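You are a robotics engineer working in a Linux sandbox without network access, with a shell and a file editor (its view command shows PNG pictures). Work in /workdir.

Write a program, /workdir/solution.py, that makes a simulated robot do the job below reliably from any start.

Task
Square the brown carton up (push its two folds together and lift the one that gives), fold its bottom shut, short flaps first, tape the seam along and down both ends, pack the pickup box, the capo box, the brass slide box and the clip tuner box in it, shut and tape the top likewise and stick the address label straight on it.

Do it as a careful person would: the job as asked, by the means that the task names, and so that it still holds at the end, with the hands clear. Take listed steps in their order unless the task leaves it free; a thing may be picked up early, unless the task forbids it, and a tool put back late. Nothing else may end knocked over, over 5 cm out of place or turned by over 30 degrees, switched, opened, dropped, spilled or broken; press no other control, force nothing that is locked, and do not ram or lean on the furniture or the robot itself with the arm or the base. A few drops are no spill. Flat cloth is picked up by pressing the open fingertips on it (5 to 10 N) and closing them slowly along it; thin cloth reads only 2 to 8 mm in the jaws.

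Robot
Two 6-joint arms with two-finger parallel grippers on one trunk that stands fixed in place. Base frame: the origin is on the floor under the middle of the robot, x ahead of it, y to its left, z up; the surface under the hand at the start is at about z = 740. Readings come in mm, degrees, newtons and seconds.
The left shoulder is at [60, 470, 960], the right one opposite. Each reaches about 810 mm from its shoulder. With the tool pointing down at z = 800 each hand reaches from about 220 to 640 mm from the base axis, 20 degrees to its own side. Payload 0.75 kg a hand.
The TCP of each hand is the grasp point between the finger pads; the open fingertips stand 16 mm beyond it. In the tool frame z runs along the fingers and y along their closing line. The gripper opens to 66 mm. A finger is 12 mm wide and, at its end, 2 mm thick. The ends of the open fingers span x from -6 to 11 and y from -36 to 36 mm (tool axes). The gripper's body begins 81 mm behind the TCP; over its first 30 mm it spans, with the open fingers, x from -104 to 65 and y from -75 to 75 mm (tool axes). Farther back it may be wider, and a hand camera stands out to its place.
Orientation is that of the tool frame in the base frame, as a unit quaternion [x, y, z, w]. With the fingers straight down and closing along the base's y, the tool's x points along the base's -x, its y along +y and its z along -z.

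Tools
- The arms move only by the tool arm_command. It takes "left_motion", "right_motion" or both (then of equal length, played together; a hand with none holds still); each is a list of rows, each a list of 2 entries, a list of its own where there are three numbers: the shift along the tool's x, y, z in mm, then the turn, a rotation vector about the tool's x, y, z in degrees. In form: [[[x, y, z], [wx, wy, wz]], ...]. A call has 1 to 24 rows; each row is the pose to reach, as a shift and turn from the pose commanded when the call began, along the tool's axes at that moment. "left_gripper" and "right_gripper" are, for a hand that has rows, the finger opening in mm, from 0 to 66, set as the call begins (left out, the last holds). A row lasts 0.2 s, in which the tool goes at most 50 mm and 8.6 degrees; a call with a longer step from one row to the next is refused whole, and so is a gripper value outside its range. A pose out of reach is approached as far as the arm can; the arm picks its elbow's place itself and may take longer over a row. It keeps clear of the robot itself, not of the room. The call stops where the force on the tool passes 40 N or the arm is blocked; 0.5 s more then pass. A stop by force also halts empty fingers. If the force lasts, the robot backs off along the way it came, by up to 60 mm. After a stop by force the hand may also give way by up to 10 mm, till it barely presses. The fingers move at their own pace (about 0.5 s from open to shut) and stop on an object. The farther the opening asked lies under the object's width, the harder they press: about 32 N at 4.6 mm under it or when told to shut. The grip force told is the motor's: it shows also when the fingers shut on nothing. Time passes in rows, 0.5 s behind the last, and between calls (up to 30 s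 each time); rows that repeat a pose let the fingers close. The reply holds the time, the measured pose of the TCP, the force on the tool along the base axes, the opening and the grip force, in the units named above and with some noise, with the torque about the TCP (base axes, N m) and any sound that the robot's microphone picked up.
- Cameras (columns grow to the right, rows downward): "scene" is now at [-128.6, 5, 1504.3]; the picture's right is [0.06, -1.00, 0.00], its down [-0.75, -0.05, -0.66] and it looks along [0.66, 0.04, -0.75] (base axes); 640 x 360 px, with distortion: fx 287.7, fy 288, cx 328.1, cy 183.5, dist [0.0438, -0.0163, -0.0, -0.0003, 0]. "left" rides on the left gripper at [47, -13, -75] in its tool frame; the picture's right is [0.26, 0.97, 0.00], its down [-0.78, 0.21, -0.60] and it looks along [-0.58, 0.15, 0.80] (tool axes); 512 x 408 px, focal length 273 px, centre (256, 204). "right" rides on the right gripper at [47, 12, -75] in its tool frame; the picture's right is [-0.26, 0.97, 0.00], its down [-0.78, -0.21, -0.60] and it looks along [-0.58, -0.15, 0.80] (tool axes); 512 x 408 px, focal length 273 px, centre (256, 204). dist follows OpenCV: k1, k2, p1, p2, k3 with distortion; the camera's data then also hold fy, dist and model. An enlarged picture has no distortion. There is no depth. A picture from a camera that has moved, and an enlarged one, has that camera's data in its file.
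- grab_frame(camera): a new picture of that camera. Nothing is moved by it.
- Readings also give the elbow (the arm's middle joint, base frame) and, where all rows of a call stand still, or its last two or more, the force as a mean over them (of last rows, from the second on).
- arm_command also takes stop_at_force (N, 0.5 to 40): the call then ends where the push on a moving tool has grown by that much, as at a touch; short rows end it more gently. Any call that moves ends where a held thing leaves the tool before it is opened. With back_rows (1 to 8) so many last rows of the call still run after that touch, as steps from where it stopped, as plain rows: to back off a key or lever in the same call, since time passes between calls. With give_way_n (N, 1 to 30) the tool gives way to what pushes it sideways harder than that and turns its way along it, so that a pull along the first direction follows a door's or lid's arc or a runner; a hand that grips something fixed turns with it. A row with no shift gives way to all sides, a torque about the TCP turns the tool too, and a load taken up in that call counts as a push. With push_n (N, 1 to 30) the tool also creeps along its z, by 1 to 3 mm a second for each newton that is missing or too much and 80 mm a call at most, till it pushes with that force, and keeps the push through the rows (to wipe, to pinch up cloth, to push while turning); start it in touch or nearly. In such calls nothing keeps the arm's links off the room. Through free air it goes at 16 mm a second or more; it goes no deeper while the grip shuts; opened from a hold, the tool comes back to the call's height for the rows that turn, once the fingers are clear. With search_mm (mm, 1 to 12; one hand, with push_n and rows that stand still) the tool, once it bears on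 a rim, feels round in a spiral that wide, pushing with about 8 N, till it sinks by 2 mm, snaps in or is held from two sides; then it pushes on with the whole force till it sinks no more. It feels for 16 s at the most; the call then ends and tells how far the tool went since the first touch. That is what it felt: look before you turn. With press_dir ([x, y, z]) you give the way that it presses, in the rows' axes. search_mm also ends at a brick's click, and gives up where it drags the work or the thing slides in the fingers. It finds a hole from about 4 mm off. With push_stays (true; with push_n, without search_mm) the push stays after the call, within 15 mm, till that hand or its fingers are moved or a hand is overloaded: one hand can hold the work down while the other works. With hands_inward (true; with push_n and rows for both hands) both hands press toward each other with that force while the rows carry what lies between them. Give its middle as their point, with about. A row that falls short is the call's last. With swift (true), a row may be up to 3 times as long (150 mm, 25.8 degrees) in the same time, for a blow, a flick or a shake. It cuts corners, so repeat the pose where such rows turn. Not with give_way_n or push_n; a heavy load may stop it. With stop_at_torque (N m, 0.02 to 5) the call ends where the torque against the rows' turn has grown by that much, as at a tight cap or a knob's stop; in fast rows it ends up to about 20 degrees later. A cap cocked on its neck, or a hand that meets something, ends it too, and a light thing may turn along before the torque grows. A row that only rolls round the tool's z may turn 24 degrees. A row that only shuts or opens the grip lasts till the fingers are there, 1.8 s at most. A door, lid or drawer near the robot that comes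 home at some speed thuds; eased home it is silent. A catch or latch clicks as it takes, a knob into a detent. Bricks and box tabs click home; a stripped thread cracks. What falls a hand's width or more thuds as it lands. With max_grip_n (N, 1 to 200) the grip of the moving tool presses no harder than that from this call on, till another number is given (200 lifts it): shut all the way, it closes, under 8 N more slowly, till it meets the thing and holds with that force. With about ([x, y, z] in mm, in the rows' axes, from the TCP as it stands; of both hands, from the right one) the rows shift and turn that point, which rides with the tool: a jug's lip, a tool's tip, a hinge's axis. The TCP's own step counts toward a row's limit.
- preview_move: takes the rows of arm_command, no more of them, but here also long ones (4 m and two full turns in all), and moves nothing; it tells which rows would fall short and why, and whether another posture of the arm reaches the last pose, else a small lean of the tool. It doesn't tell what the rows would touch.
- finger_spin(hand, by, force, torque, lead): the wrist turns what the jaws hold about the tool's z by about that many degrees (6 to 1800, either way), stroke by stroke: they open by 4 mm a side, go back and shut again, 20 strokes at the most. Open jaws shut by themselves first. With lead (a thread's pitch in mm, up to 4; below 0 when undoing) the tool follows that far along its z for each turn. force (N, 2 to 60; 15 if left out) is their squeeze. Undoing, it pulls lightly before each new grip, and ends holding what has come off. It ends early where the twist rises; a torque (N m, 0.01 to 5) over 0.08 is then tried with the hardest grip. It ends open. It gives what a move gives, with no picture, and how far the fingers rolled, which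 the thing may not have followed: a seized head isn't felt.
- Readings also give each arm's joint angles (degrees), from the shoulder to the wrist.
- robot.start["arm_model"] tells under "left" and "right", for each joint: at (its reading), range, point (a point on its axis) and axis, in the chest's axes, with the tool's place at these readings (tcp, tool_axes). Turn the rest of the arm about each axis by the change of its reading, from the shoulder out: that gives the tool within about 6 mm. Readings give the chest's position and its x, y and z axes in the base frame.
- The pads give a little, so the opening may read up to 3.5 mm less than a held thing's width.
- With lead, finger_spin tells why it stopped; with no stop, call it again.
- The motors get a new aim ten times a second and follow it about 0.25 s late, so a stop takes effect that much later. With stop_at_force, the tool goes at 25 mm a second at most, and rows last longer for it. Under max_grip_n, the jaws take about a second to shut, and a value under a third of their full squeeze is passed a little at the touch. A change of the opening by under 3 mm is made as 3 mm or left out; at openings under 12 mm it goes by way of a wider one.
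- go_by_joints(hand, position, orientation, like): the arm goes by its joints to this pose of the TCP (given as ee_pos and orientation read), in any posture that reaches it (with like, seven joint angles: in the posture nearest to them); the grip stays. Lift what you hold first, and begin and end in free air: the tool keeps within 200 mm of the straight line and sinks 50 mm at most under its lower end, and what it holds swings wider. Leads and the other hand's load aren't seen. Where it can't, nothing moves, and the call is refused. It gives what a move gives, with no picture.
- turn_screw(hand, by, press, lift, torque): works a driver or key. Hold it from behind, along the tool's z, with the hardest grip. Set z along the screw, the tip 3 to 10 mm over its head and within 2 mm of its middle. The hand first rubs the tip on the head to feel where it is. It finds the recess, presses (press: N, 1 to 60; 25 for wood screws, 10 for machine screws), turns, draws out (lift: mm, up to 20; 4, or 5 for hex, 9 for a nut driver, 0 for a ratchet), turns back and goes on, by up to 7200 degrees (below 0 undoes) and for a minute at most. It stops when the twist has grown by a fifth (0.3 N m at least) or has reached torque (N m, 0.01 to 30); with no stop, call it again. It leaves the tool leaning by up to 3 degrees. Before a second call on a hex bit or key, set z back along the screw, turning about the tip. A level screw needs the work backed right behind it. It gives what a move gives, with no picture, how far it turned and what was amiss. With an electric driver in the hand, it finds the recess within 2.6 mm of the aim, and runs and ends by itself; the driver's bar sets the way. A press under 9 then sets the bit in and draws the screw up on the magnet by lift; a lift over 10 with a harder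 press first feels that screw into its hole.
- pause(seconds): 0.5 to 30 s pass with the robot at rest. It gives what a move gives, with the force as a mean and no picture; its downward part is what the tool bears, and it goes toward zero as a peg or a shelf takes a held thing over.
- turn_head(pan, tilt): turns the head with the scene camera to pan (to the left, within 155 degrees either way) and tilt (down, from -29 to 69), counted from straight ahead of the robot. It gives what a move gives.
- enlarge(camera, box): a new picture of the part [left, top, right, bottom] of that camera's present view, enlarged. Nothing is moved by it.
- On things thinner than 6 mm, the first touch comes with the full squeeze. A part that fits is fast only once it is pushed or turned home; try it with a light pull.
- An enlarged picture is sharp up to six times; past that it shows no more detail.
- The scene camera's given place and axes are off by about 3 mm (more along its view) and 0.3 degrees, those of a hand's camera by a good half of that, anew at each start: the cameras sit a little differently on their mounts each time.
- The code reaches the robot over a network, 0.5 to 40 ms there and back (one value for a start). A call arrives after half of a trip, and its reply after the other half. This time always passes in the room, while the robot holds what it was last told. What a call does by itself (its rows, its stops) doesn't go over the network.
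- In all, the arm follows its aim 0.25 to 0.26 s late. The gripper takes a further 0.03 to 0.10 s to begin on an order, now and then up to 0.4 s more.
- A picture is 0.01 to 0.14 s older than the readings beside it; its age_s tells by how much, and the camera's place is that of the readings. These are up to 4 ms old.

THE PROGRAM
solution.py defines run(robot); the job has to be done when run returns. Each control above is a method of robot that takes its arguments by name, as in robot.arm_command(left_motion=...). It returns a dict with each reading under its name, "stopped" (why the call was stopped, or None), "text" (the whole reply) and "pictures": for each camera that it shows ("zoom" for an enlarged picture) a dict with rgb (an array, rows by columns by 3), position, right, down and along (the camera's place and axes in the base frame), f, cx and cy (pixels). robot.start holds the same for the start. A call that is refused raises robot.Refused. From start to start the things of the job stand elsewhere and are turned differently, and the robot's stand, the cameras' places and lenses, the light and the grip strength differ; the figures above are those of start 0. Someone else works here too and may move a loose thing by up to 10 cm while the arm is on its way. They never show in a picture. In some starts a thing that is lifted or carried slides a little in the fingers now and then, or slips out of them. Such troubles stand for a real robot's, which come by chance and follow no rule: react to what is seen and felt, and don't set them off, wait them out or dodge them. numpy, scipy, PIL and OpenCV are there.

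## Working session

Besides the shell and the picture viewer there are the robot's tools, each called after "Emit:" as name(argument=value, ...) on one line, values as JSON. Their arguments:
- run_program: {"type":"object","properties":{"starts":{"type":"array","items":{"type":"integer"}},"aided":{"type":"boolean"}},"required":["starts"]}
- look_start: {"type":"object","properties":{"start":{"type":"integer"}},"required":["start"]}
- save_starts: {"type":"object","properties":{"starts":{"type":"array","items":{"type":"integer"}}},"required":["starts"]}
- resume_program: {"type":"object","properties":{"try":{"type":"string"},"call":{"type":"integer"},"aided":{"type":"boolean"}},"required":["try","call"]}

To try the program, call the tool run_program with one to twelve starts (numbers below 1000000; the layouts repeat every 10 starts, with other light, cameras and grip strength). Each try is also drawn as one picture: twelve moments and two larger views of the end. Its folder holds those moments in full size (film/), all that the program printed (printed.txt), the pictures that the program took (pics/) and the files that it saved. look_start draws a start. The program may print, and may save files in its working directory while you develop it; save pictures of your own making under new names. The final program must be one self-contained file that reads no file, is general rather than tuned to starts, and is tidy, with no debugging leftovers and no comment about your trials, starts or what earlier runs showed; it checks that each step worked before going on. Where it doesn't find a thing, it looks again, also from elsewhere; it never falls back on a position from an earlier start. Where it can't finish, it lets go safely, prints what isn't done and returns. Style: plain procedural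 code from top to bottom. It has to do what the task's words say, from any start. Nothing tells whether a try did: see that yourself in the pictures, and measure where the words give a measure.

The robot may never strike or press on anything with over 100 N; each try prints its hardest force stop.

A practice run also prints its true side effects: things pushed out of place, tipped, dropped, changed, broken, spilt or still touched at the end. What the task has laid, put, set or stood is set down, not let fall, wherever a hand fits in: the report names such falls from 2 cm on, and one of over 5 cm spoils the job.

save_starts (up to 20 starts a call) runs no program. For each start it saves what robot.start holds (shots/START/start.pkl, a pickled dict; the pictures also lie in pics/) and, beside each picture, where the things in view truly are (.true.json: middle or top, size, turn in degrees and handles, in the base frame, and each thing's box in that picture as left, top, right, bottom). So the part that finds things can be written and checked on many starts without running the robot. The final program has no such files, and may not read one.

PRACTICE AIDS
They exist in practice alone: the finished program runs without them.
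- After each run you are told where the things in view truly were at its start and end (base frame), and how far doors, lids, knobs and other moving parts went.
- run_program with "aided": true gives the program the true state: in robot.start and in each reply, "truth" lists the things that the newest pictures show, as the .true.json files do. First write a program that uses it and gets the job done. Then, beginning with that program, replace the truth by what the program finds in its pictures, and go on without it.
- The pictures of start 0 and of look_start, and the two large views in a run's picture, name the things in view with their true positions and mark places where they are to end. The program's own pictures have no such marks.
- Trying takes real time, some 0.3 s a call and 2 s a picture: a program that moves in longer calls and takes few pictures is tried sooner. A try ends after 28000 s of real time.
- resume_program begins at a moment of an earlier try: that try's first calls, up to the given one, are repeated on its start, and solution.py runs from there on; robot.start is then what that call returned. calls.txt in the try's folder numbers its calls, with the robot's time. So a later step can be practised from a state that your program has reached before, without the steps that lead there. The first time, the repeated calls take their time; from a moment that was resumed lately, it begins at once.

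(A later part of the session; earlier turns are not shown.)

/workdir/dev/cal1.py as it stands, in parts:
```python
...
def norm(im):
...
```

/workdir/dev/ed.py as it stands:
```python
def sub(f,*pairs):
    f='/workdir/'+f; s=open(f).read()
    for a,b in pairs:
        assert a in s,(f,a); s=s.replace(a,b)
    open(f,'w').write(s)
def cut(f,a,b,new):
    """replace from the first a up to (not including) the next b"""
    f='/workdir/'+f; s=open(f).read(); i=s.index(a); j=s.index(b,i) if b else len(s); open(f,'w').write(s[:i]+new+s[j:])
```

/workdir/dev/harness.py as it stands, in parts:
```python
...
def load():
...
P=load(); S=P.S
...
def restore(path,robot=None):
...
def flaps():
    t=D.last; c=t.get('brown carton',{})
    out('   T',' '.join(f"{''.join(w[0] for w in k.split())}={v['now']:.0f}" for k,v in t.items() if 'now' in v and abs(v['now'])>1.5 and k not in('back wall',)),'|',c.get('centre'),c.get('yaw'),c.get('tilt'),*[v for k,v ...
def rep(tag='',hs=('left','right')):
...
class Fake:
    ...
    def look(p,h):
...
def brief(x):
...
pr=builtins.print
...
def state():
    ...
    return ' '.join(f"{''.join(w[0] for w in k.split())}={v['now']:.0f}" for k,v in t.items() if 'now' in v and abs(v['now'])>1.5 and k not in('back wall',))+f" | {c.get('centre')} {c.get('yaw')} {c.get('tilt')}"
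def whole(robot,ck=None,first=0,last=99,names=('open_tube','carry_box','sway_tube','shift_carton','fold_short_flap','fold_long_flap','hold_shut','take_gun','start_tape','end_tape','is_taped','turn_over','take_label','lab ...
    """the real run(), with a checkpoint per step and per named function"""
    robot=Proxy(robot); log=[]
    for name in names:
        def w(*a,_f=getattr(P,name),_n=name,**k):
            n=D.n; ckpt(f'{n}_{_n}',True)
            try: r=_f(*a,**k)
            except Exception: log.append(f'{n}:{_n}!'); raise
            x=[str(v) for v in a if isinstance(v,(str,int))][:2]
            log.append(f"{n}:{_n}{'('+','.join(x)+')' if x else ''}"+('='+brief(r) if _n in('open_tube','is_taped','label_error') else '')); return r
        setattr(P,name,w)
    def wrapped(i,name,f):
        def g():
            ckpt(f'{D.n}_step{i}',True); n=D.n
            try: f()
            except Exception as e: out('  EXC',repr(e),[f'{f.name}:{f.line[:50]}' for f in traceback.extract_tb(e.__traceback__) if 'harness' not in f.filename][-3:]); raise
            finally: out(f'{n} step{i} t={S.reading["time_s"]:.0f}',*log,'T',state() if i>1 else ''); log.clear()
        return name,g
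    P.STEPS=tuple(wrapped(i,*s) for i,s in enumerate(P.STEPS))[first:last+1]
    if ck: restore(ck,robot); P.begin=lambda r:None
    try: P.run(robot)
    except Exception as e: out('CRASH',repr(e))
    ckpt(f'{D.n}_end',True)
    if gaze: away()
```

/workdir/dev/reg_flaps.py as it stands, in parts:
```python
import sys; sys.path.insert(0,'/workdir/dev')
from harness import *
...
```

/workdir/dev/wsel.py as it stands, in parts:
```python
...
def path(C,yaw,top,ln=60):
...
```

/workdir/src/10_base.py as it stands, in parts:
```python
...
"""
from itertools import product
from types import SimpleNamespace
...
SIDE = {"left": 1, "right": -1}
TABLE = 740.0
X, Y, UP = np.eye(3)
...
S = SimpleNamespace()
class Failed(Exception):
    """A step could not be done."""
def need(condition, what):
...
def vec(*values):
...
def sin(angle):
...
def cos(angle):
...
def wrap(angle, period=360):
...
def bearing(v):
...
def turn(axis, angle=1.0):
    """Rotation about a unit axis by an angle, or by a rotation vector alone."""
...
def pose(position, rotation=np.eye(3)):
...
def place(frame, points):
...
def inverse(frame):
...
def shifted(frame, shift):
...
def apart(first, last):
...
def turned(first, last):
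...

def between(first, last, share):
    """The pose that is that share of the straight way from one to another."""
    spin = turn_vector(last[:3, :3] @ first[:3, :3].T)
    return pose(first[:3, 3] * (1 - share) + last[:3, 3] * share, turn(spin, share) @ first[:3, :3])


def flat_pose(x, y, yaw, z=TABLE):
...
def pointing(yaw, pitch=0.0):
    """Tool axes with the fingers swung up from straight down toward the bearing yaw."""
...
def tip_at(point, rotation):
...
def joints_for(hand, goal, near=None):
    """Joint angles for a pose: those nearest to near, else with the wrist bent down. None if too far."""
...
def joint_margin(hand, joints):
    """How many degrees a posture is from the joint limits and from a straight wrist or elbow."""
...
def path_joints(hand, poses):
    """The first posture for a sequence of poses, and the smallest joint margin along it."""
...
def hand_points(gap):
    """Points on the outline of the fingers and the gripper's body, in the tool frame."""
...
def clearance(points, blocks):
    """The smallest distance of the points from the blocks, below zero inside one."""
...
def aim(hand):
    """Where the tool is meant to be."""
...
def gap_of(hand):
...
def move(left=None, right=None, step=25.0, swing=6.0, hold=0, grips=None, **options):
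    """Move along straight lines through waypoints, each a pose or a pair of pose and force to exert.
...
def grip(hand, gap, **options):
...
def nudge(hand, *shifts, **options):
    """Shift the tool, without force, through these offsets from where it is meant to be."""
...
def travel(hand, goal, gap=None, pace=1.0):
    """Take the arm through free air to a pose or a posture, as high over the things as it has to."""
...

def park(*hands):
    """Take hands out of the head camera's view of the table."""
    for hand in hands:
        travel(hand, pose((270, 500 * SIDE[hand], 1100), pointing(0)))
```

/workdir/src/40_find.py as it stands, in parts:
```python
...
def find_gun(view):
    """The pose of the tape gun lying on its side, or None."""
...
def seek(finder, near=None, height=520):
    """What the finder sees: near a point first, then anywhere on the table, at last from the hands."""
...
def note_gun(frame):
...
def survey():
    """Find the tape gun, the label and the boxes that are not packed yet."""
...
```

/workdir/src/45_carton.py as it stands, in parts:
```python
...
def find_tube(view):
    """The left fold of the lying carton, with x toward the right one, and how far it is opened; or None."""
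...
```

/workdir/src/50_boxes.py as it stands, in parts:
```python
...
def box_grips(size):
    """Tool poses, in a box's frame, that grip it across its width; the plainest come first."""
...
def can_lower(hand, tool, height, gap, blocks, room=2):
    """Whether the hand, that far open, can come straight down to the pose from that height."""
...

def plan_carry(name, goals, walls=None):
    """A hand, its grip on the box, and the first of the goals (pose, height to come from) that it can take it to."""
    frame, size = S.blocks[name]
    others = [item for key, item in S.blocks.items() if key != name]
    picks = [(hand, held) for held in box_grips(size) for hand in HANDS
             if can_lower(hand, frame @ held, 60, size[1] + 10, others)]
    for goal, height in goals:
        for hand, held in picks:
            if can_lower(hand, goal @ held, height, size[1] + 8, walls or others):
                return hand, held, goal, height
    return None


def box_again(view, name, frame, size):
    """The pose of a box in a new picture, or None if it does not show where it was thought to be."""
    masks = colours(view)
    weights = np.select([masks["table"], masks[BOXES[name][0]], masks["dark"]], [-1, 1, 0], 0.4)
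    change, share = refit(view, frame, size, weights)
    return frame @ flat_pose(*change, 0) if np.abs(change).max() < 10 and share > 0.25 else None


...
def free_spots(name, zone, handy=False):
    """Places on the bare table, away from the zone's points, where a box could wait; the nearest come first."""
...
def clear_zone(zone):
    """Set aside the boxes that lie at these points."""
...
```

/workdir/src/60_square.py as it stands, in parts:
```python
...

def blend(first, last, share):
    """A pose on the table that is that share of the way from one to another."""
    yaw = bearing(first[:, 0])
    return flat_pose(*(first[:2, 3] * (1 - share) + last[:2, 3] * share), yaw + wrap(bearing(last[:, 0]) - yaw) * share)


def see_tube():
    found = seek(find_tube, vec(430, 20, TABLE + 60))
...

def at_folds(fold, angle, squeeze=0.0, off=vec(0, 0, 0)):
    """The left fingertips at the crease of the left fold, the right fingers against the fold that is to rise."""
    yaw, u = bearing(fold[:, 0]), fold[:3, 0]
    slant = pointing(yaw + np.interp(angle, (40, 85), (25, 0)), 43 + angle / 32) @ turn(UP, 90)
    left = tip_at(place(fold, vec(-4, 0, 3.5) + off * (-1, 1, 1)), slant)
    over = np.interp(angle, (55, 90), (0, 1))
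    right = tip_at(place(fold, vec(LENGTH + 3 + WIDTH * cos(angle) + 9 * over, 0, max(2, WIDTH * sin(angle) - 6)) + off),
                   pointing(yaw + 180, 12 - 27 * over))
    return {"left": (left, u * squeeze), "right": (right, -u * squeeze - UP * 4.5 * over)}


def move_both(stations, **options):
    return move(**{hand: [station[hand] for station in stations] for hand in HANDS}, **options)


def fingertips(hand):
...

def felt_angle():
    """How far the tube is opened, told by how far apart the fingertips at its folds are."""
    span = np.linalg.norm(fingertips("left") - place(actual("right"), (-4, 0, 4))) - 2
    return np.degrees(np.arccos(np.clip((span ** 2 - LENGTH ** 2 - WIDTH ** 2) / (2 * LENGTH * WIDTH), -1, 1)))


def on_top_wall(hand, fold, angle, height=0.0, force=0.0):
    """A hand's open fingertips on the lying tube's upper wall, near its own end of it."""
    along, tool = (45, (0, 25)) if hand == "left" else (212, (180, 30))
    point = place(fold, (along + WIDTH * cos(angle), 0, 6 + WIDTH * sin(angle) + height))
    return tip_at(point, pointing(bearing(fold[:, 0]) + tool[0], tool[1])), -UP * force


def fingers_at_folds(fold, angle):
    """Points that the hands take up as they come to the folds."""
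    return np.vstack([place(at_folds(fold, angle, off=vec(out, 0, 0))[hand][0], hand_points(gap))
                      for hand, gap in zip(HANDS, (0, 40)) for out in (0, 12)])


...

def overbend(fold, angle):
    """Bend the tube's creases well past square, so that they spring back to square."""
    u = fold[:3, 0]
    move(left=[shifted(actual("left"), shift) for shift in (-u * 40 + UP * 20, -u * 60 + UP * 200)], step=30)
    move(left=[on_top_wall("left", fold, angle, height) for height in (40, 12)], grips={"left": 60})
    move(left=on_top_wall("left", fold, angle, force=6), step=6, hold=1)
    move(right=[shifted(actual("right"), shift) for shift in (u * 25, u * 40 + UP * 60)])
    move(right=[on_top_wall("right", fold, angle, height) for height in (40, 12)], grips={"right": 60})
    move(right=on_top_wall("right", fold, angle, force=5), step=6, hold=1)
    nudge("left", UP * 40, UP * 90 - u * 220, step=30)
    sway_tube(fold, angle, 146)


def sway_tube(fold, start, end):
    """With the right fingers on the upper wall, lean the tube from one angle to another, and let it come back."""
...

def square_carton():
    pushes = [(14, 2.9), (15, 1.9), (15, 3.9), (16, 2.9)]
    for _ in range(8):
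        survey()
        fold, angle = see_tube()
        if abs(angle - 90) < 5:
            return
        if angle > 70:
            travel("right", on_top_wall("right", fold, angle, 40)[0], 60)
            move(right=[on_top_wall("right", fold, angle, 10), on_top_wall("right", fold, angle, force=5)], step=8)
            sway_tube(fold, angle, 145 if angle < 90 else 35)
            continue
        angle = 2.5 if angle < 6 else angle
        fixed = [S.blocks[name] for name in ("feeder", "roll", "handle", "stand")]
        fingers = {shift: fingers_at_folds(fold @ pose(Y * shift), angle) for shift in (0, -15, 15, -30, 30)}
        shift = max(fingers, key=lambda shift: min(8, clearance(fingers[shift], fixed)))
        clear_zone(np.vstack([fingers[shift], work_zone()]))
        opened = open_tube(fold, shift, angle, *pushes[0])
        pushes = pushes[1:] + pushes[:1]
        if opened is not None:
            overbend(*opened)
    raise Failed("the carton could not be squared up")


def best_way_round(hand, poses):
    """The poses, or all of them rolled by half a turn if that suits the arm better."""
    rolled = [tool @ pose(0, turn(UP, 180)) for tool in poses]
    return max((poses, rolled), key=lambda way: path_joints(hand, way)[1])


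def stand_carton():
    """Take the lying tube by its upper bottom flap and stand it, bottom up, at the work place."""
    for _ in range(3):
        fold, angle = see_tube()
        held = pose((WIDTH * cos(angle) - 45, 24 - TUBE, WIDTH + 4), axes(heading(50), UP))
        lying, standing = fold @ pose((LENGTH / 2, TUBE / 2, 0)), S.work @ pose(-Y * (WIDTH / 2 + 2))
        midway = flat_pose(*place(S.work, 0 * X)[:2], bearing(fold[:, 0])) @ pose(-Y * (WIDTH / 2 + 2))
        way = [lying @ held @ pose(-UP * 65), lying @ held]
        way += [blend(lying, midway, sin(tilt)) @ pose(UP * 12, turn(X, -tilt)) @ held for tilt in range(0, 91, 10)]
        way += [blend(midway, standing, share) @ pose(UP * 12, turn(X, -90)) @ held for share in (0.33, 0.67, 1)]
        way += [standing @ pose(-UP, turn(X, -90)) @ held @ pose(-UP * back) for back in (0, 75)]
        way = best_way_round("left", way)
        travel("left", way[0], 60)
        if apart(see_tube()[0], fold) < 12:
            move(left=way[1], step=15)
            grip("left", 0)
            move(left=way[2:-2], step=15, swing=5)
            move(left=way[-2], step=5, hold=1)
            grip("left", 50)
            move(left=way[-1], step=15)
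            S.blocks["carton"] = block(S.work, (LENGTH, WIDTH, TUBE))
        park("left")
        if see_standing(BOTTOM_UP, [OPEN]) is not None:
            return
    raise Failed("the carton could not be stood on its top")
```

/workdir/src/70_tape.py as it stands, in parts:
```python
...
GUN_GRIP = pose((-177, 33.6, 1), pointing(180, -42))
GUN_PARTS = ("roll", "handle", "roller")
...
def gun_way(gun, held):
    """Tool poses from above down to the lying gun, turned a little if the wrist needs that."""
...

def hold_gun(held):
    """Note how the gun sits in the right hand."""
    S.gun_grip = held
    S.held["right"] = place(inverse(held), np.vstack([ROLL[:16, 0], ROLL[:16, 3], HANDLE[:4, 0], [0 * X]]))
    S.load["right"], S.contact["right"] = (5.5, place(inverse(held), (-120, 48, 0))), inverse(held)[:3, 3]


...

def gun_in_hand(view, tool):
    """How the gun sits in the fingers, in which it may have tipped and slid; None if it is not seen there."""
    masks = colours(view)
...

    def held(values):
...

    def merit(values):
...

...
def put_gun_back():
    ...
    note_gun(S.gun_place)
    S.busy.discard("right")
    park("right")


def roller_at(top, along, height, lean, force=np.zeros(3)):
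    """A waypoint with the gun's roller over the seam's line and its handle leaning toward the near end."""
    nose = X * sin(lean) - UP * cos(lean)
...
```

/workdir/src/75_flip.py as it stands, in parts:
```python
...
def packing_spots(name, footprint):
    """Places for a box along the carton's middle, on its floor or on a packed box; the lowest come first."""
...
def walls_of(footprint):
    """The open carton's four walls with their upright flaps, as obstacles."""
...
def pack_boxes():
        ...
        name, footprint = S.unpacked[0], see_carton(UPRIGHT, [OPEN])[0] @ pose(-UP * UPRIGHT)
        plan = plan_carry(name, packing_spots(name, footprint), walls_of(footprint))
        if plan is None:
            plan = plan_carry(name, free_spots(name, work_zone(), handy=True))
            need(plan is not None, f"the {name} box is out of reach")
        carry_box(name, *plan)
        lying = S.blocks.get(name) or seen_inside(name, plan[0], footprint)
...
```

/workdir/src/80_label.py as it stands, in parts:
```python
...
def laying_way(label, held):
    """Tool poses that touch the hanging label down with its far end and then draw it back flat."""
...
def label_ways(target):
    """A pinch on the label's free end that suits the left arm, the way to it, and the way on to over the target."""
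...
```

View /workdir/tmp/a.png

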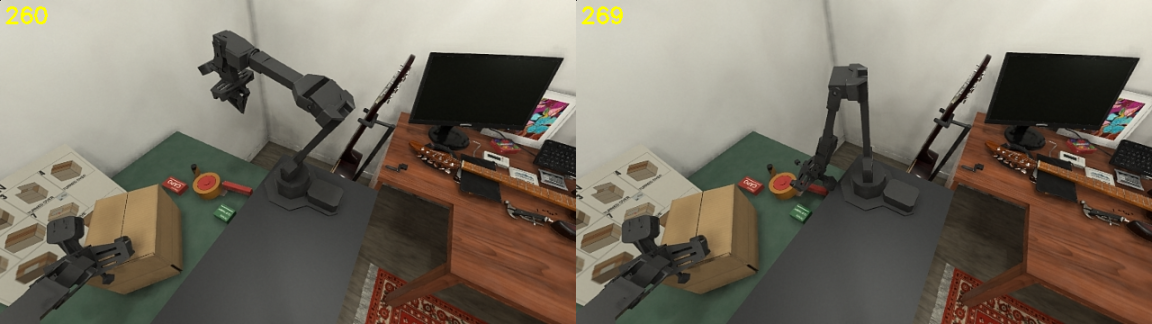

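```bash
cd /workdir; python3 - <<'EOF'
import sys; sys.path.insert(0,'/workdir/dev')
from ed import *
# ---- squaring
cut('src/60_square.py','def at_folds','def move_both','''def at_folds(fold, angle, squeeze=0.0, off=vec(0, 0, 0)):
    """The left fingertips at the crease of the left fold, the right fingers against the fold that is to rise."""
    yaw, u = bearing(fold[:, 0]), fold[:3, 0]
    slant = pointing(yaw + np.interp(angle, (40, 85), (25, 0)), 43 + angle / 32) @ turn(UP, 90)
    up_wall = vec(cos(angle), 0, sin(angle)) * np.interp(angle, (30, 50), (0, 8))
    left = tip_at(place(fold, vec(-4, 0, 3.5) + up_wall + off * (-1, 1, 1)), slant)
    over = np.interp(angle, (55, 90), (0, 1))
    right = tip_at(place(fold, vec(LENGTH + 3 + WIDTH * cos(angle) + 9 * over, 0, max(2, WIDTH * sin(angle) - 6)) + off),
                   pointing(yaw + 180, 12 - 27 * over))
    return {"left": (left, u * squeeze), "right": (right, -u * squeeze - UP * 4.5 * over)}


''')
cut('src/60_square.py','def felt_angle','def on_top_wall','')
cut('src/60_square.py','def fingers_at_folds','def overbend','''def flat_zone(fold):
    """Points that the flat carton takes up, and the hands as they come to its folds."""
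    fingers = [place(at_folds(fold, 2, off=X * out)[hand][0], hand_points(gap))
               for hand, gap in zip(HANDS, (0, 40)) for out in (0, 12)]
    return np.vstack(fingers + [place(fold, list(product(np.linspace(0, 410, 11), np.linspace(-135, 135, 7), [8])))])


def work_zone():
    """Points over the parts of the table that the carton needs, and the tape gun and the hand that takes it."""
    area = vec(*[(S.work[0, 3] + x, y, TABLE + 20) for x in range(-155, 156, 31) for y in range(-222, 150, 31)])
    gun = shifted(S.gun, gun_draw(S.gun))
    return np.vstack([area, place(gun, np.vstack([ROLL[:16, 0], [0 * X]])), gun_hand_points(gun)])


def place_to_open(fold):
    """Where the flat carton can be opened well: where it is, or else as near to that as can be."""
    fixed = [S.blocks[name] for name in ("feeder", "leaflet", "stand", *GUN_PARTS)]

    def merit(spot):
        x, y, _ = place(spot, X * 205)
        off_middle = max(abs(x - S.work[0, 3] - 15) - 80, abs(y - 10) - 70, 0)
        askew = max(abs(bearing(spot[:, 0]) + 90) - 12, 0)
        return min(clearance(flat_zone(spot), fixed), 5 if spot is fold else 12) - off_middle - askew

    if merit(fold) >= 5:
        return fold
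    spots = [flat_pose(S.work[0, 3] + x, y, yaw) @ pose(-X * 205)
             for x, y, yaw in product(range(-45, 76, 15), range(-30, 61, 15), (-82, -90, -98))]
    best = max(spots, key=lambda spot: merit(spot) - apart(spot, fold) / 40 - turned(spot, fold) / 20)
    return best if merit(best) > merit(fold) + 4 else fold


def drag_flat(fold, angle, goal):
    """Press on the flat carton with both hands and slide it to the goal."""
    def on_it(frame, angle, height=0.0, force=0.0):
        return {hand: on_top_wall(hand, frame, angle, height, force) for hand in HANDS}

    for hand in HANDS:
        travel(hand, on_it(fold, angle, 60)[hand][0], 60)
    if apart(see_tube()[0], fold) < 14:
        move_both([on_it(fold, angle, 10)] + [on_it(fold, a, force=5) for a in (angle, angle / 2, 2)], step=8, hold=1)
        move_both([on_it(blend(fold, goal, share), 2, force=5) for share in np.linspace(0, 1, 5)], step=10, swing=2)
        move_both([on_it(goal, angle, height) for height in (5, 60)], step=12)


def leave_folds(fold, angle, lifted):
    """Let the lifted fold down again and take the hands off."""
    if not S.adrift:
        move_both([at_folds(fold, a, 4) for a in np.linspace(lifted, angle, 5)], step=10)
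    move(**{hand: [tip_at(fingertips(hand) + UP * z - fold[:3, 0] * SIDE[hand] * 14, aim(hand)[:3, :3]) for z in (1, 90)]
            for hand in HANDS}, step=12)


def opened_to(angle):
    """The lying tube, if it is seen to be opened about so far."""
    found = find_tube(look(vec(430, 20, TABLE + 60), 520))
    return found[:2] if found is not None and abs(found[1] - angle) < 15 else None


def open_tube(seen, angle, squeeze, height):
    """Push the folds together, lift the one that gives and bring the tube to where it will be stood up.

    The flat carton only gives when it is pushed at the height of its crease, so that is felt from the table.
    """
    for hand, gap in zip(HANDS, (0, 40)):
        travel(hand, at_folds(seen, angle, off=vec(12, 0, 60))[hand][0], gap)
    if apart(see_tube()[0], seen) > 14:
        return None
    stopped = move_both([at_folds(seen, angle, off=vec(12, 0, z)) for z in (15, 3, -5)], step=10, hold=1)
    floor = fingertips("left")[2] - TABLE
    if stopped or floor > 9:
        return leave_folds(seen, angle, angle)
    fold, lifted = shifted(seen, UP * (floor + height - 3.5)), max(40, angle + 10)
    if move_both([at_folds(fold, angle, off=X * 12)] + [at_folds(fold, angle, push) for push in (2, 6)], step=4, hold=1):
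        return leave_folds(fold, angle, angle)
    angles = np.linspace(angle, lifted, 12)
    stopped = move_both([at_folds(fold, a, np.interp(a, (15, 40), (squeeze, 8))) for a in angles], step=5, hold=1)
    if stopped or not opened_to(lifted):
        return leave_folds(fold, angle, lifted)
    goal = flat_pose(S.work[0, 3], -30, -80) @ pose(-X * LENGTH / 2)
    stopped = move_both([at_folds(blend(fold, goal, share), lifted * (1 - share) + 94 * share, 8 - 5 * share)
                         for share in np.linspace(0, 1, 12)], step=12, swing=3, hold=1)
    return leave_folds(goal, 40, 94) if stopped else opened_to(94) or leave_folds(goal, 40, 94)


''')
cut('src/60_square.py','def square_carton','def best_way_round','''def square_carton():
    pushes = cycle([(14, 2.9), (15, 1.9), (15, 3.9), (16, 2.9)])
    survey()
    for _ in range(12):
        park(*HANDS)
        fold, angle = see_tube()
        if abs(angle - 90) < 5:
            return
        if angle > 70:
            travel("right", on_top_wall("right", fold, angle, 40)[0], 60)
            move(right=[on_top_wall("right", fold, angle, 10), on_top_wall("right", fold, angle, force=5)], step=8)
            sway_tube(fold, angle, 145 if angle < 90 else 35)
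            continue
        angle, goal = 2.5 if angle < 6 else angle, place_to_open(fold)
        if angle < 6:
            clear_zone(np.vstack([flat_zone(blend(fold, goal, share)) for share in (0.5, 1)] + [work_zone()]))
        if goal is not fold:
            drag_flat(fold, angle, goal)
            continue
        opened = open_tube(fold, angle, *next(pushes))
        if opened is not None:
            overbend(*opened)
    raise Failed("the carton could not be squared up")


''')
sub('src/60_square.py',('''def blend(first, last, share):
    """A pose on the table that is that share of the way from one to another."""
    yaw = bearing(first[:, 0])
    return flat_pose(*(first[:2, 3] * (1 - share) + last[:2, 3] * share), yaw + wrap(bearing(last[:, 0]) - yaw) * share)


''',''),('blend(','between('))
sub('src/65_flaps.py',('blend(','between('))
sub('src/10_base.py',('from itertools import product','from itertools import cycle, product'))
# ---- the gun
cut('src/70_tape.py','def hold_gun','def gun_in_hand','''def gun_hand_points(gun):
    return np.vstack([place(tool, hand_points(66)) for tool in gun_way(gun, GUN_GRIP)])


def gun_draw(gun):
    """How far the gun has to be drawn away from the robot's stand before the hand can take it."""
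    points, along = gun_hand_points(gun), gun[:3, 0]
    draw = next((far for far in range(0, 150, 5) if clearance(points + along * far, [S.blocks["stand"]]) > 7), 0)
    return along * (draw + 6 * (draw > 0))


def slide_gun(goal):
    """Take the lying gun by its neck from above and slide it to the goal."""
    held = pose((-188, 33.6, 1), pointing(180, -8))
    travel("right", shifted(S.gun @ held, UP * 70), 50)
    if gun_still_there() and not move(right=S.gun @ held, step=8, hold=1):
        grip("right", 0)
        move(right=shifted(goal @ held, UP * 2), step=6, swing=2, hold=1)
        grip("right", 50)
    nudge("right", UP * 70)
    park("right")


def see_gun():
    gun = seek(find_gun, S.gun[:3, 3])
    need(gun is not None, "the tape gun was not found")
    note_gun(gun)
    return gun


def gun_still_there():
    again = find_gun(look(place(S.gun, ROLL_AT), 520))
    return again is not None and np.linalg.norm(place(again, ROLL_AT) - place(S.gun, ROLL_AT)) < 8


def hold_gun(held):
    """Note how the gun sits in the right hand."""
    S.gun_grip = held
    S.held["right"] = place(inverse(held), np.vstack([ROLL[:16, 0], ROLL[:16, 3], HANDLE[:4, 0], [0 * X]]))
    S.load["right"], S.contact["right"] = (5.5, place(inverse(held), (-120, 48, 0))), inverse(held)[:3, 3]


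def take_gun():
    homes = []
    for _ in range(6):
        gun = see_gun()
        if gun_draw(gun).any():
            homes.append(gun)
            slide_gun(shifted(gun, gun_draw(gun)))
            continue
        way = gun_way(gun, GUN_GRIP)
        travel("right", way[0], 66)
        if gun_still_there():
            stopped = move(right=way[1:], step=8, hold=1)
            grip("right", 66 if stopped else 0)
            if 15 < gap_of("right") < 26:
                for part in GUN_PARTS:
                    del S.blocks[part]
                S.gun, S.gun_place, S.gun_home = None, gun, (homes + [gun])[0]
                hold_gun(GUN_GRIP)
                move(right=way[1::-1], step=8)
                S.busy.add("right")
                return
            grip("right", 66)
            move(right=way[1::-1])
        park("right")
    raise Failed("the tape gun could not be gripped")


''')
sub('src/70_tape.py',('''    S.busy.discard("right")
    park("right")
''','''    S.busy.discard("right")
    park("right")
    if apart(see_gun(), S.gun_home) > 18:
        slide_gun(S.gun_home)
        see_gun()
'''))
# ---- packing
cut('src/50_boxes.py','def plan_carry','def box_again','''def plan_carry(name, goals, walls=None, frame=None):
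    """A hand, its grip on the box, and the first of the goals (pose, height to come from) that it can take it to."""
    frame, size = S.blocks[name][0] if frame is None else frame, S.blocks[name][1]
    others = [item for key, item in S.blocks.items() if key != name]
    picks = [(hand, held) for held in box_grips(size) for hand in HANDS
             if can_lower(hand, frame @ held, 60, size[1] + 10, others)]
    for goal, height in goals:
        for (hand, held), either in product(picks, (goal, goal @ flat_pose(0, 0, 180, 0))):
            if can_lower(hand, either @ held, height, size[1] + 8, walls or others):
                return hand, held, either, height
    return None


''')
sub('src/75_flip.py',('''        plan = plan_carry(name, packing_spots(name, footprint), walls_of(footprint))
        if plan is None:
            plan = plan_carry(name, free_spots(name, work_zone(), handy=True))
            need(plan is not None, f"the {name} box is out of reach")
''','''        inside = packing_spots(name, footprint), walls_of(footprint)
        halfway = (spot for spot in free_spots(name, work_zone(), handy=True) if plan_carry(name, *inside, spot[0]))
        plan = plan_carry(name, *inside) or plan_carry(name, halfway)
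        need(plan is not None, f"the {name} box is out of reach")
'''))
EOF
python3 - <<'EOF'
import sys; sys.path.insert(0,'/workdir/dev')
from harness import *
from prog import *
for n in range(100,110):
    f=sorted(glob.glob(f'runs/100_start{n}/ck_*_carry_box.pkl'),key=lambda f:int(f.split('ck_')[1].split('_')[0]))[0]; restore(f[5:])
    fold=S.blocks['carton'][0]@pose(-X*205); t=time.time(); g=place_to_open(fold); t=time.time()-t
    fixed=[S.blocks[k] for k in('feeder','leaflet','stand',*GUN_PARTS)]
    m=[min(path_joints(h,[on_top_wall(h,between(fold,g,s),2,z)[0] for s,z in((0,60),(0,0),(.5,0),(1,0),(1,60))])[1],99) for h in HANDS]
    m2=[path_joints(h,[at_folds(g,2,off=vec(12,0,60))[h][0]]+[at_folds(g,a)[h][0] for a in (2,20,40)])[1] for h in HANDS]
    pr(n,brief(fold),'stay' if g is fold else brief(g),round(clearance(flat_zone(fold),fixed)),round(clearance(flat_zone(g),fixed)),np.round(m),np.round(m2),gun_draw(S.gun),round(t,1),round(joint_margin('right',joints_for('right',S.gun@pose((-188, 33.6, 1), pointing(180, -8))))))
restore('100_start105/ck_390_carry_box.pkl'); fp=S.blocks['carton'][0]
for fr in (None,flat_pose(400,-478,0)):
    t=time.time(); p=plan_carry('capo',packing_spots('capo',fp),walls_of(fp),fr); pr(p and (p[0],brief(p[1]),brief(p[2])),time.time()-t)
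EOF
```

```text
100 (435,206,740|-81.3) stay 22 22 [14. 24.] [18. 25.] [0. 0. 0.] 0.0 -2
101 (453,237,740|-118.3) (449,233,740|-98.0) -40 22 [21. -3.] [25. 29.] [ 0. -0.  0.] 0.2 16
102 (443,185,740|-101.0) stay 42 42 [16. 17.] [23. 21.] [ 0. -0.  0.] 0.0 -1
103 (436,256,740|-89.9) (435,235,740|-90.0) 4 25 [21. 31.] [22. 32.] [0. 0. 0.] 0.2 2
104 (377,218,740|-90.4) stay 45 45 [25. 26.] [24. 29.] [0. 0. 0.] 0.0 18
105 (493,255,740|-90.2) (480,235,740|-90.0) 4 24 [13. 24.] [21. 27.] [0. 0. 0.] 0.2 0
106 (489,224,740|-95.8) stay 41 41 [14. 29.] [19. 32.] [0. 0. 0.] 0.0 9
107 (391,249,740|-90.2) (390,235,740|-90.0) 3 16 [25. 27.] [27. 31.] [0. 0. 0.] 0.2 3
108 (345,253,740|-89.0) (361,233,740|-82.0) 2 20 [25. 25.] [22. 33.] [30.4  5.8  0. ] 0.2 7
109 (421,218,740|-90.2) stay 73 73 [20. 29.] [20. 33.] [0. 0. 0.] 0.0 17
('right', '(-7,0,21|180.0)', '(417,53,783|79.7)') 0.020366430282592773
('right', '(13,0,22|180.0)', '(398,-53,747|79.7)') 0.020615339279174805
```

```bash
cd /workdir; python3 - <<'EOF'
import sys; sys.path.insert(0,'/workdir/dev')
from ed import *
sub('src/10_base.py',('''def park(*hands):''','''def easiest(hand, ways):
    """Of several lists of poses, the one that keeps the arm farthest from its limits."""
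    return max(ways, key=lambda way: min(path_joints(hand, way)[1], 15))


def park(*hands):'''))
cut('src/70_tape.py','def slide_gun','def see_gun','''def slide_gun(goal):
    """Take the lying gun by its neck from above and slide it to the goal."""
    way = easiest("right", [[shifted(gun @ pose((-190, 33.6, 1), pointing(180, pitch)), UP * z)
                             for gun, z in ((S.gun, 70), (S.gun, 0), (goal, 2), (goal, 70))] for pitch in (0, 8, 16)])
    travel("right", way[0], 50)
    if gun_still_there() and not move(right=way[1], step=8, hold=1):
        grip("right", 0)
        move(right=way[2], step=6, swing=2, hold=1)
        grip("right", 50)
    nudge("right", UP * 70)
    park("right")


''')
cut('src/60_square.py','def drag_flat','def leave_folds','''def drag_flat(fold, angle, goal):
    """Press on the flat carton with both hands and slide it to the goal."""
    aside = pose(Y * np.interp(place(fold, X * 382)[0], (260, 340), (70, 0)))

    def on_it(frame, angle, height=0.0, force=0.0):
        return {hand: on_top_wall(hand, frame @ aside, angle, height, force) for hand in HANDS}

    for hand in HANDS:
        travel(hand, on_it(fold, angle, 60)[hand][0], 60)
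    if apart(see_tube()[0], fold) < 14:
        move_both([on_it(fold, angle, 10)] + [on_it(fold, a, force=5) for a in (angle, angle / 2, 2)], step=8, hold=1)
        move_both([on_it(between(fold, goal, share), 2, force=5) for share in (0.25, 0.5, 0.75, 1)], step=10, swing=2)
        move_both([on_it(goal, angle, height) for height in (5, 60)], step=12)


''')
cut('src/60_square.py','def best_way_round','def stand_carton','')
sub('src/60_square.py',('way = best_way_round("left", way)','way = max(way, [tool @ pose(0, turn(UP, 180)) for tool in way], key=lambda way: path_joints("left", way)[1])'))
EOF
python3 - <<'EOF'
import sys; sys.path.insert(0,'/workdir/dev')
from harness import *
from prog import *
for n in range(100,110):
    f=sorted(glob.glob(f'runs/100_start{n}/ck_*_carry_box.pkl'),key=lambda f:int(f.split('ck_')[1].split('_')[0]))[0]; restore(f[5:])
    pr(n,[round(path_joints('right',[shifted(S.gun@pose((-190,33.6,1),pointing(180,p)),UP*z) for z in(70,0)])[1]) for p in (-8,0,8,16)],[round(clearance(place(S.gun@pose((-190,33.6,1),pointing(180,p)),hand_points(50)),[S.blocks[k] for k in('stand','roll')])) for p in (-8,0,8,16)])
restore('100_start101/ck_78_carry_box.pkl')
for x in (340,394,440,490):
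  s=''
  for yaw in (-120,-105,-75,-60):
    fold=flat_pose(x,120,yaw)@pose(-X*120); g=place_to_open(fold); a=pose(Y * np.interp(place(fold, X * 382)[0], (260, 340), (70, 0)))
    m=[min(path_joints(h,[on_top_wall(h,between(fold,g,s)@a,2,z)[0] for s,z in((0,60),(0,0),(.5,0),(1,0),(1,60))])[1],99) for h in HANDS]
    c=[clearance(place(on_top_wall(h,fold@a,2)[0],hand_points(60)),[S.blocks['stand']]) for h in HANDS]
    s+=f' | {yaw} {np.round(m)} {min(c):.0f}'
  pr(x,s)
EOF
```

```text
100 [-2, -3, -4, -4] [16, 11, 6, 2]
101 [16, 13, 8, 5] [16, 11, 6, 2]
102 [-2, -2, -2, -2] [16, 11, 6, 2]
103 [2, 1, 0, 0] [16, 11, 6, 2]
104 [17, 13, 10, 9] [16, 11, 6, 2]
105 [0, -1, -1, -2] [16, 11, 6, 2]
106 [9, 6, 5, 4] [16, 11, 6, 2]
107 [2, 0, -1, -2] [16, 11, 6, 2]
108 [6, 4, 2, 1] [16, 11, 6, 2]
109 [16, 12, 10, 8] [16, 11, 6, 2]
340  | -120 [14.  1.] -7 | -105 [20. 12.] 55 | -75 [21. 31.] 92 | -60 [18. 16.] 104
394  | -120 [6. 2.] 34 | -105 [23. 12.] 63 | -75 [26. 25.] 146 | -60 [24.  4.] 158
440  | -120 [15.  1.] 45 | -105 [21. 15.] 97 | -75 [21. 18.] 192 | -60 [ 21. -99.] 204
490  | -120 [14.  3.] 71 | -105 [13. 20.] 147 | -75 [13.  7.] 242 | -60 [ 13. -99.] 254
```

```bash
cd /workdir; python3 - <<'EOF'
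import sys; sys.path.insert(0,'/workdir/dev')
from ed import *
cut('src/10_base.py','def easiest','def park','')
cut('src/70_tape.py','def slide_gun','def see_gun','''def slide_gun(goal):
    """Take the lying gun by its neck from above and slide it to the goal."""
    held = pose((-192, 33.6, 1), pointing(0, 8))
    travel("right", shifted(S.gun @ held, UP * 70), 50)
    if gun_still_there() and not move(right=S.gun @ held, step=8, hold=1):
        grip("right", 0)
        move(right=shifted(goal @ held, UP * 2), step=6, swing=2, hold=1)
        grip("right", 50)
    nudge("right", UP * 70)
    park("right")


''')
cut('src/60_square.py','def drag_flat','def leave_folds','''def on_flat(fold, angle, height=0.0, force=0.0):
    """Both hands' open fingertips on the nearly flat carton, well apart."""
    slope = vec(cos(angle), 0, sin(angle))
    return {hand: (tip_at(place(fold, spot + UP * (6 + height)), pointing(bearing(fold[:, 0]) + 90 - SIDE[hand] * 25, 5)),
                   -UP * force) for hand, spot in zip(HANDS, (slope * 60, slope * WIDTH + X * 140))}


def drag_flat(fold, angle, goal):
    """Press on the flat carton and slide it to the goal."""
    for hand in HANDS:
        travel(hand, on_flat(fold, angle, 60)[hand][0], 60)
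    if apart(see_tube()[0], fold) < 14:
        move_both([on_flat(fold, angle, 10)] + [on_flat(fold, a, force=5) for a in (angle, angle / 2, 2)], step=8, hold=1)
        move_both([on_flat(between(fold, goal, share), 2, force=5) for share in (0.25, 0.5, 0.75, 1)], step=10, swing=2)
        move_both([on_flat(goal, angle, height) for height in (5, 60)], step=12)


''')
EOF
python3 - <<'EOF'
import sys; sys.path.insert(0,'/workdir/dev')
from harness import *
from prog import *
s=''
for n in range(100,110):
    f=sorted(glob.glob(f'runs/100_start{n}/ck_*_carry_box.pkl'),key=lambda f:int(f.split('ck_')[1].split('_')[0]))[0]; restore(f[5:]); T=S.gun@pose((-192,33.6,1),pointing(0,8))
    s+=f" {path_joints('right',[shifted(T,UP*z) for z in(70,0)])[1]:.0f}/{clearance(place(T,hand_points(50)),[S.blocks[k] for k in('stand','roll')]):.0f}"
pr(s)
restore('100_start101/ck_78_carry_box.pkl')
for x in (340,394,440,490):
  s=''
  for yaw in (-120,-105,-90,-75,-60):
    fold=flat_pose(x,120,yaw)@pose(-X*120); g=place_to_open(fold)
    m=[min(path_joints(h,[on_flat(between(fold,g,s),2,z)[h][0] for s,z in((0,60),(0,0),(.5,0),(1,0),(1,60))])[1],99) for h in HANDS]
    pts=[place(on_flat(fold,2)[h][0],hand_points(60)) for h in HANDS]
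    s+=f' | {yaw} {np.round(m)} {min(clearance(p,[S.blocks["stand"]]) for p in pts):.0f} {np.linalg.norm(pts[0][:,None]-pts[1],axis=2).min():.0f}'
  pr(x,s)
EOF
```

```text
 29/20 16/20 26/20 22/20 28/20 27/20 29/20 17/20 14/20 29/20
340  | -120 [34. 31.] 2 90 | -105 [32. 30.] 36 90 | -90 [31. 30.] 82 90 | -75 [31. 25.] 67 90 | -60 [32. 17.] 54 90
394  | -120 [30. 26.] 45 90 | -105 [35. 28.] 88 90 | -90 [36. 25.] 136 90 | -75 [35. 19.] 121 90 | -60 [36.  7.] 108 90
440  | -120 [28. 26.] 90 90 | -105 [30. 24.] 134 90 | -90 [32. 20.] 182 90 | -75 [33. 11.] 167 90 | -60 [ 34. -99.] 154 90
490  | -120 [20. 20.] 139 90 | -105 [23. 18.] 184 90 | -90 [26. 12.] 232 90 | -75 [ 28. -99.] 217 90 | -60 [ 28. -99.] 204 90
```

```bash
cd /workdir; python3 - <<'EOF'
import sys; sys.path.insert(0,'/workdir/dev')
from ed import *
cut('src/60_square.py','def drag_flat','def leave_folds','''def drag_flat(seen, angle, goal):
    """Press on the flat carton, on its near side if it lies far off, and slide it to the goal."""
    nearer = pose(-Y * np.clip(place(seen, X * 310)[0] - 470, 0, 100))
    fold, goal = seen @ nearer, goal @ nearer
    for hand in HANDS:
        travel(hand, on_flat(fold, angle, 60)[hand][0], 60)
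    if apart(see_tube()[0], seen) < 14:
        move_both([on_flat(fold, angle, 10)] + [on_flat(fold, a, force=5) for a in (angle, angle / 2, 2)], step=8, hold=1)
        move_both([on_flat(between(fold, goal, share), 2, force=5) for share in (0.25, 0.5, 0.75, 1)], step=10, swing=2)
        move_both([on_flat(goal, angle, height) for height in (5, 60)], step=12)


''')
EOF
cat > tmp/lab.py <<'EOF'
import sys; sys.path.insert(0,'/workdir/dev')
from harness import *
from prog import *
restore('100_start100/ck_495_take_label.pkl'); target=S.blocks['carton'][0]@pose(UP*103)@LABEL_ON_TOP; pr(brief(target)); carton=S.blocks['carton']
for n in range(100,110):
    f=sorted(glob.glob(f'runs/100_start{n}/ck_*_carry_box.pkl'),key=lambda f:int(f.split('ck_')[1].split('_')[0]))[0]; restore(f[5:])
    S.blocks={k:v for k,v in S.blocks.items() if k not in BOXES}; S.blocks['carton']=carton
    held,reach,carry=label_ways(target); lay=laying_way(target,held)
    q=joints_for('left',reach[0]); ms=[]
    for T in reach+carry+lay:
        q=joints_for('left',T,q); r=q-S.offset['left']; m=np.r_[np.minimum(r-LIMITS[0],LIMITS[1]-r),abs(r[4])-5]; ms.append(f'{m.min():.0f}j{m.argmin()+1}' if m.min()<12 else '.')
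    pr(n,brief(S.label),round(bearing(held[:,2])),held[2,1],*ms,round(clearance(np.vstack([place(tool, hand_points(24)[8:]) for tool in reach]), S.blocks.values())))
EOF
python3 tmp/lab.py
```

```text
(421,-27,846|-38.7)
100 (460,448,815|-15.4) -30 -1.0 . . . . . . . . . . . . . . . . . . . . 16
101 (401,475,815|24.0) -60 -1.0 . . . . . . . . . . . . . . . . . . . . 8
102 (565,327,815|23.9) -55 -1.0 . . . . . . . . . . . . . . . . . . . . 13
103 (468,441,815|-0.3) -30 -1.0 . . . . . . . . . . . . . . . . . . . . 15
104 (557,417,815|-30.4) -30 -1.0 . . . . . . . . . . . . . . . . . . . . 16
105 (528,440,815|-0.4) -25 -1.0 . . . . . . . . . . . . . . . . . . . . 16
106 (439,472,815|15.1) -45 -1.0 . . . . . . . . . . . . . . . . . . . . 14
107 (427,433,815|-0.9) -35 -1.0 . . . . . . . . . . . . . . . . . . . . 10
108 (377,437,815|0.5) -65 -1.0 . . . . . . . . . . . . . . . . . . . . 11
109 (574,399,815|-0.3) -30 -1.0 . . . . . . . . . . . . . . . . . . . . 16
```

```bash
cd /workdir; sed -i "s/names=('open_tube','carry_box',/names=('drag_flat','slide_gun','open_tube','carry_box',/; s/log.append(f\"{n}:{_n}{'('+','.join(x)+')' if x else ''}\"/log.append(f\"{n}:{_n.replace('fold_','').replace('_flap','').replace('carry_box','')}{'('+x[0][:6]+')' if x else ''}\"/" dev/harness.py; python3 - <<'EOF'
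import sys; sys.path.insert(0,'/workdir/dev')
from ed import *
sub('dev/harness.py',("""            except Exception as e: out('  EXC',repr(e),[f'{f.name}:{f.line[:50]}' for f in traceback.extract_tb(e.__traceback__) if 'harness' not in f.filename][-3:]); raise
            finally: out(f'{n} step{i} t={S.reading["time_s"]:.0f}',*log,'T',state() if i>1 else ''); log.clear()""",
"""            except Exception as e: log.append('EXC '+'>'.join(f.name for f in traceback.extract_tb(e.__traceback__) if 'harness' not in f.filename)+('' if isinstance(e,P.Failed) else repr(e))); raise
            finally:
                if i>1 or log: out(f'{n} s{i}',*log,state() if i in(2,4,7) else '')
                log.clear()"""),
("""if 'now' in v and abs(v['now'])>1.5 and k not in('back wall',))+f" | {c.get('centre')} {c.get('yaw')} {c.get('tilt')}\"""","""if 'now' in v and abs(v['now'])>2.5 and abs(v['now']-90)>2.5 and k not in('back wall',))+f" @{np.array(c.get('centre',[0,0])[:2]).astype(int)} {c.get('yaw')}\""""))
EOF
cat > solution.py <<'EOF'
import sys; sys.path.insert(0,'/workdir/dev')
from harness import *
def run(robot): whole(robot)
EOF
python3 -c "
import sys; sys.path.insert(0,'/workdir/dev')
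from harness import *"; python3 -m pyflakes --version; cat src/*.py > tmp/all.py; python3 -m pyflakes tmp/all.py
```

```text
python3.13: No module named pyflakes
python3.13: No module named pyflakes
```

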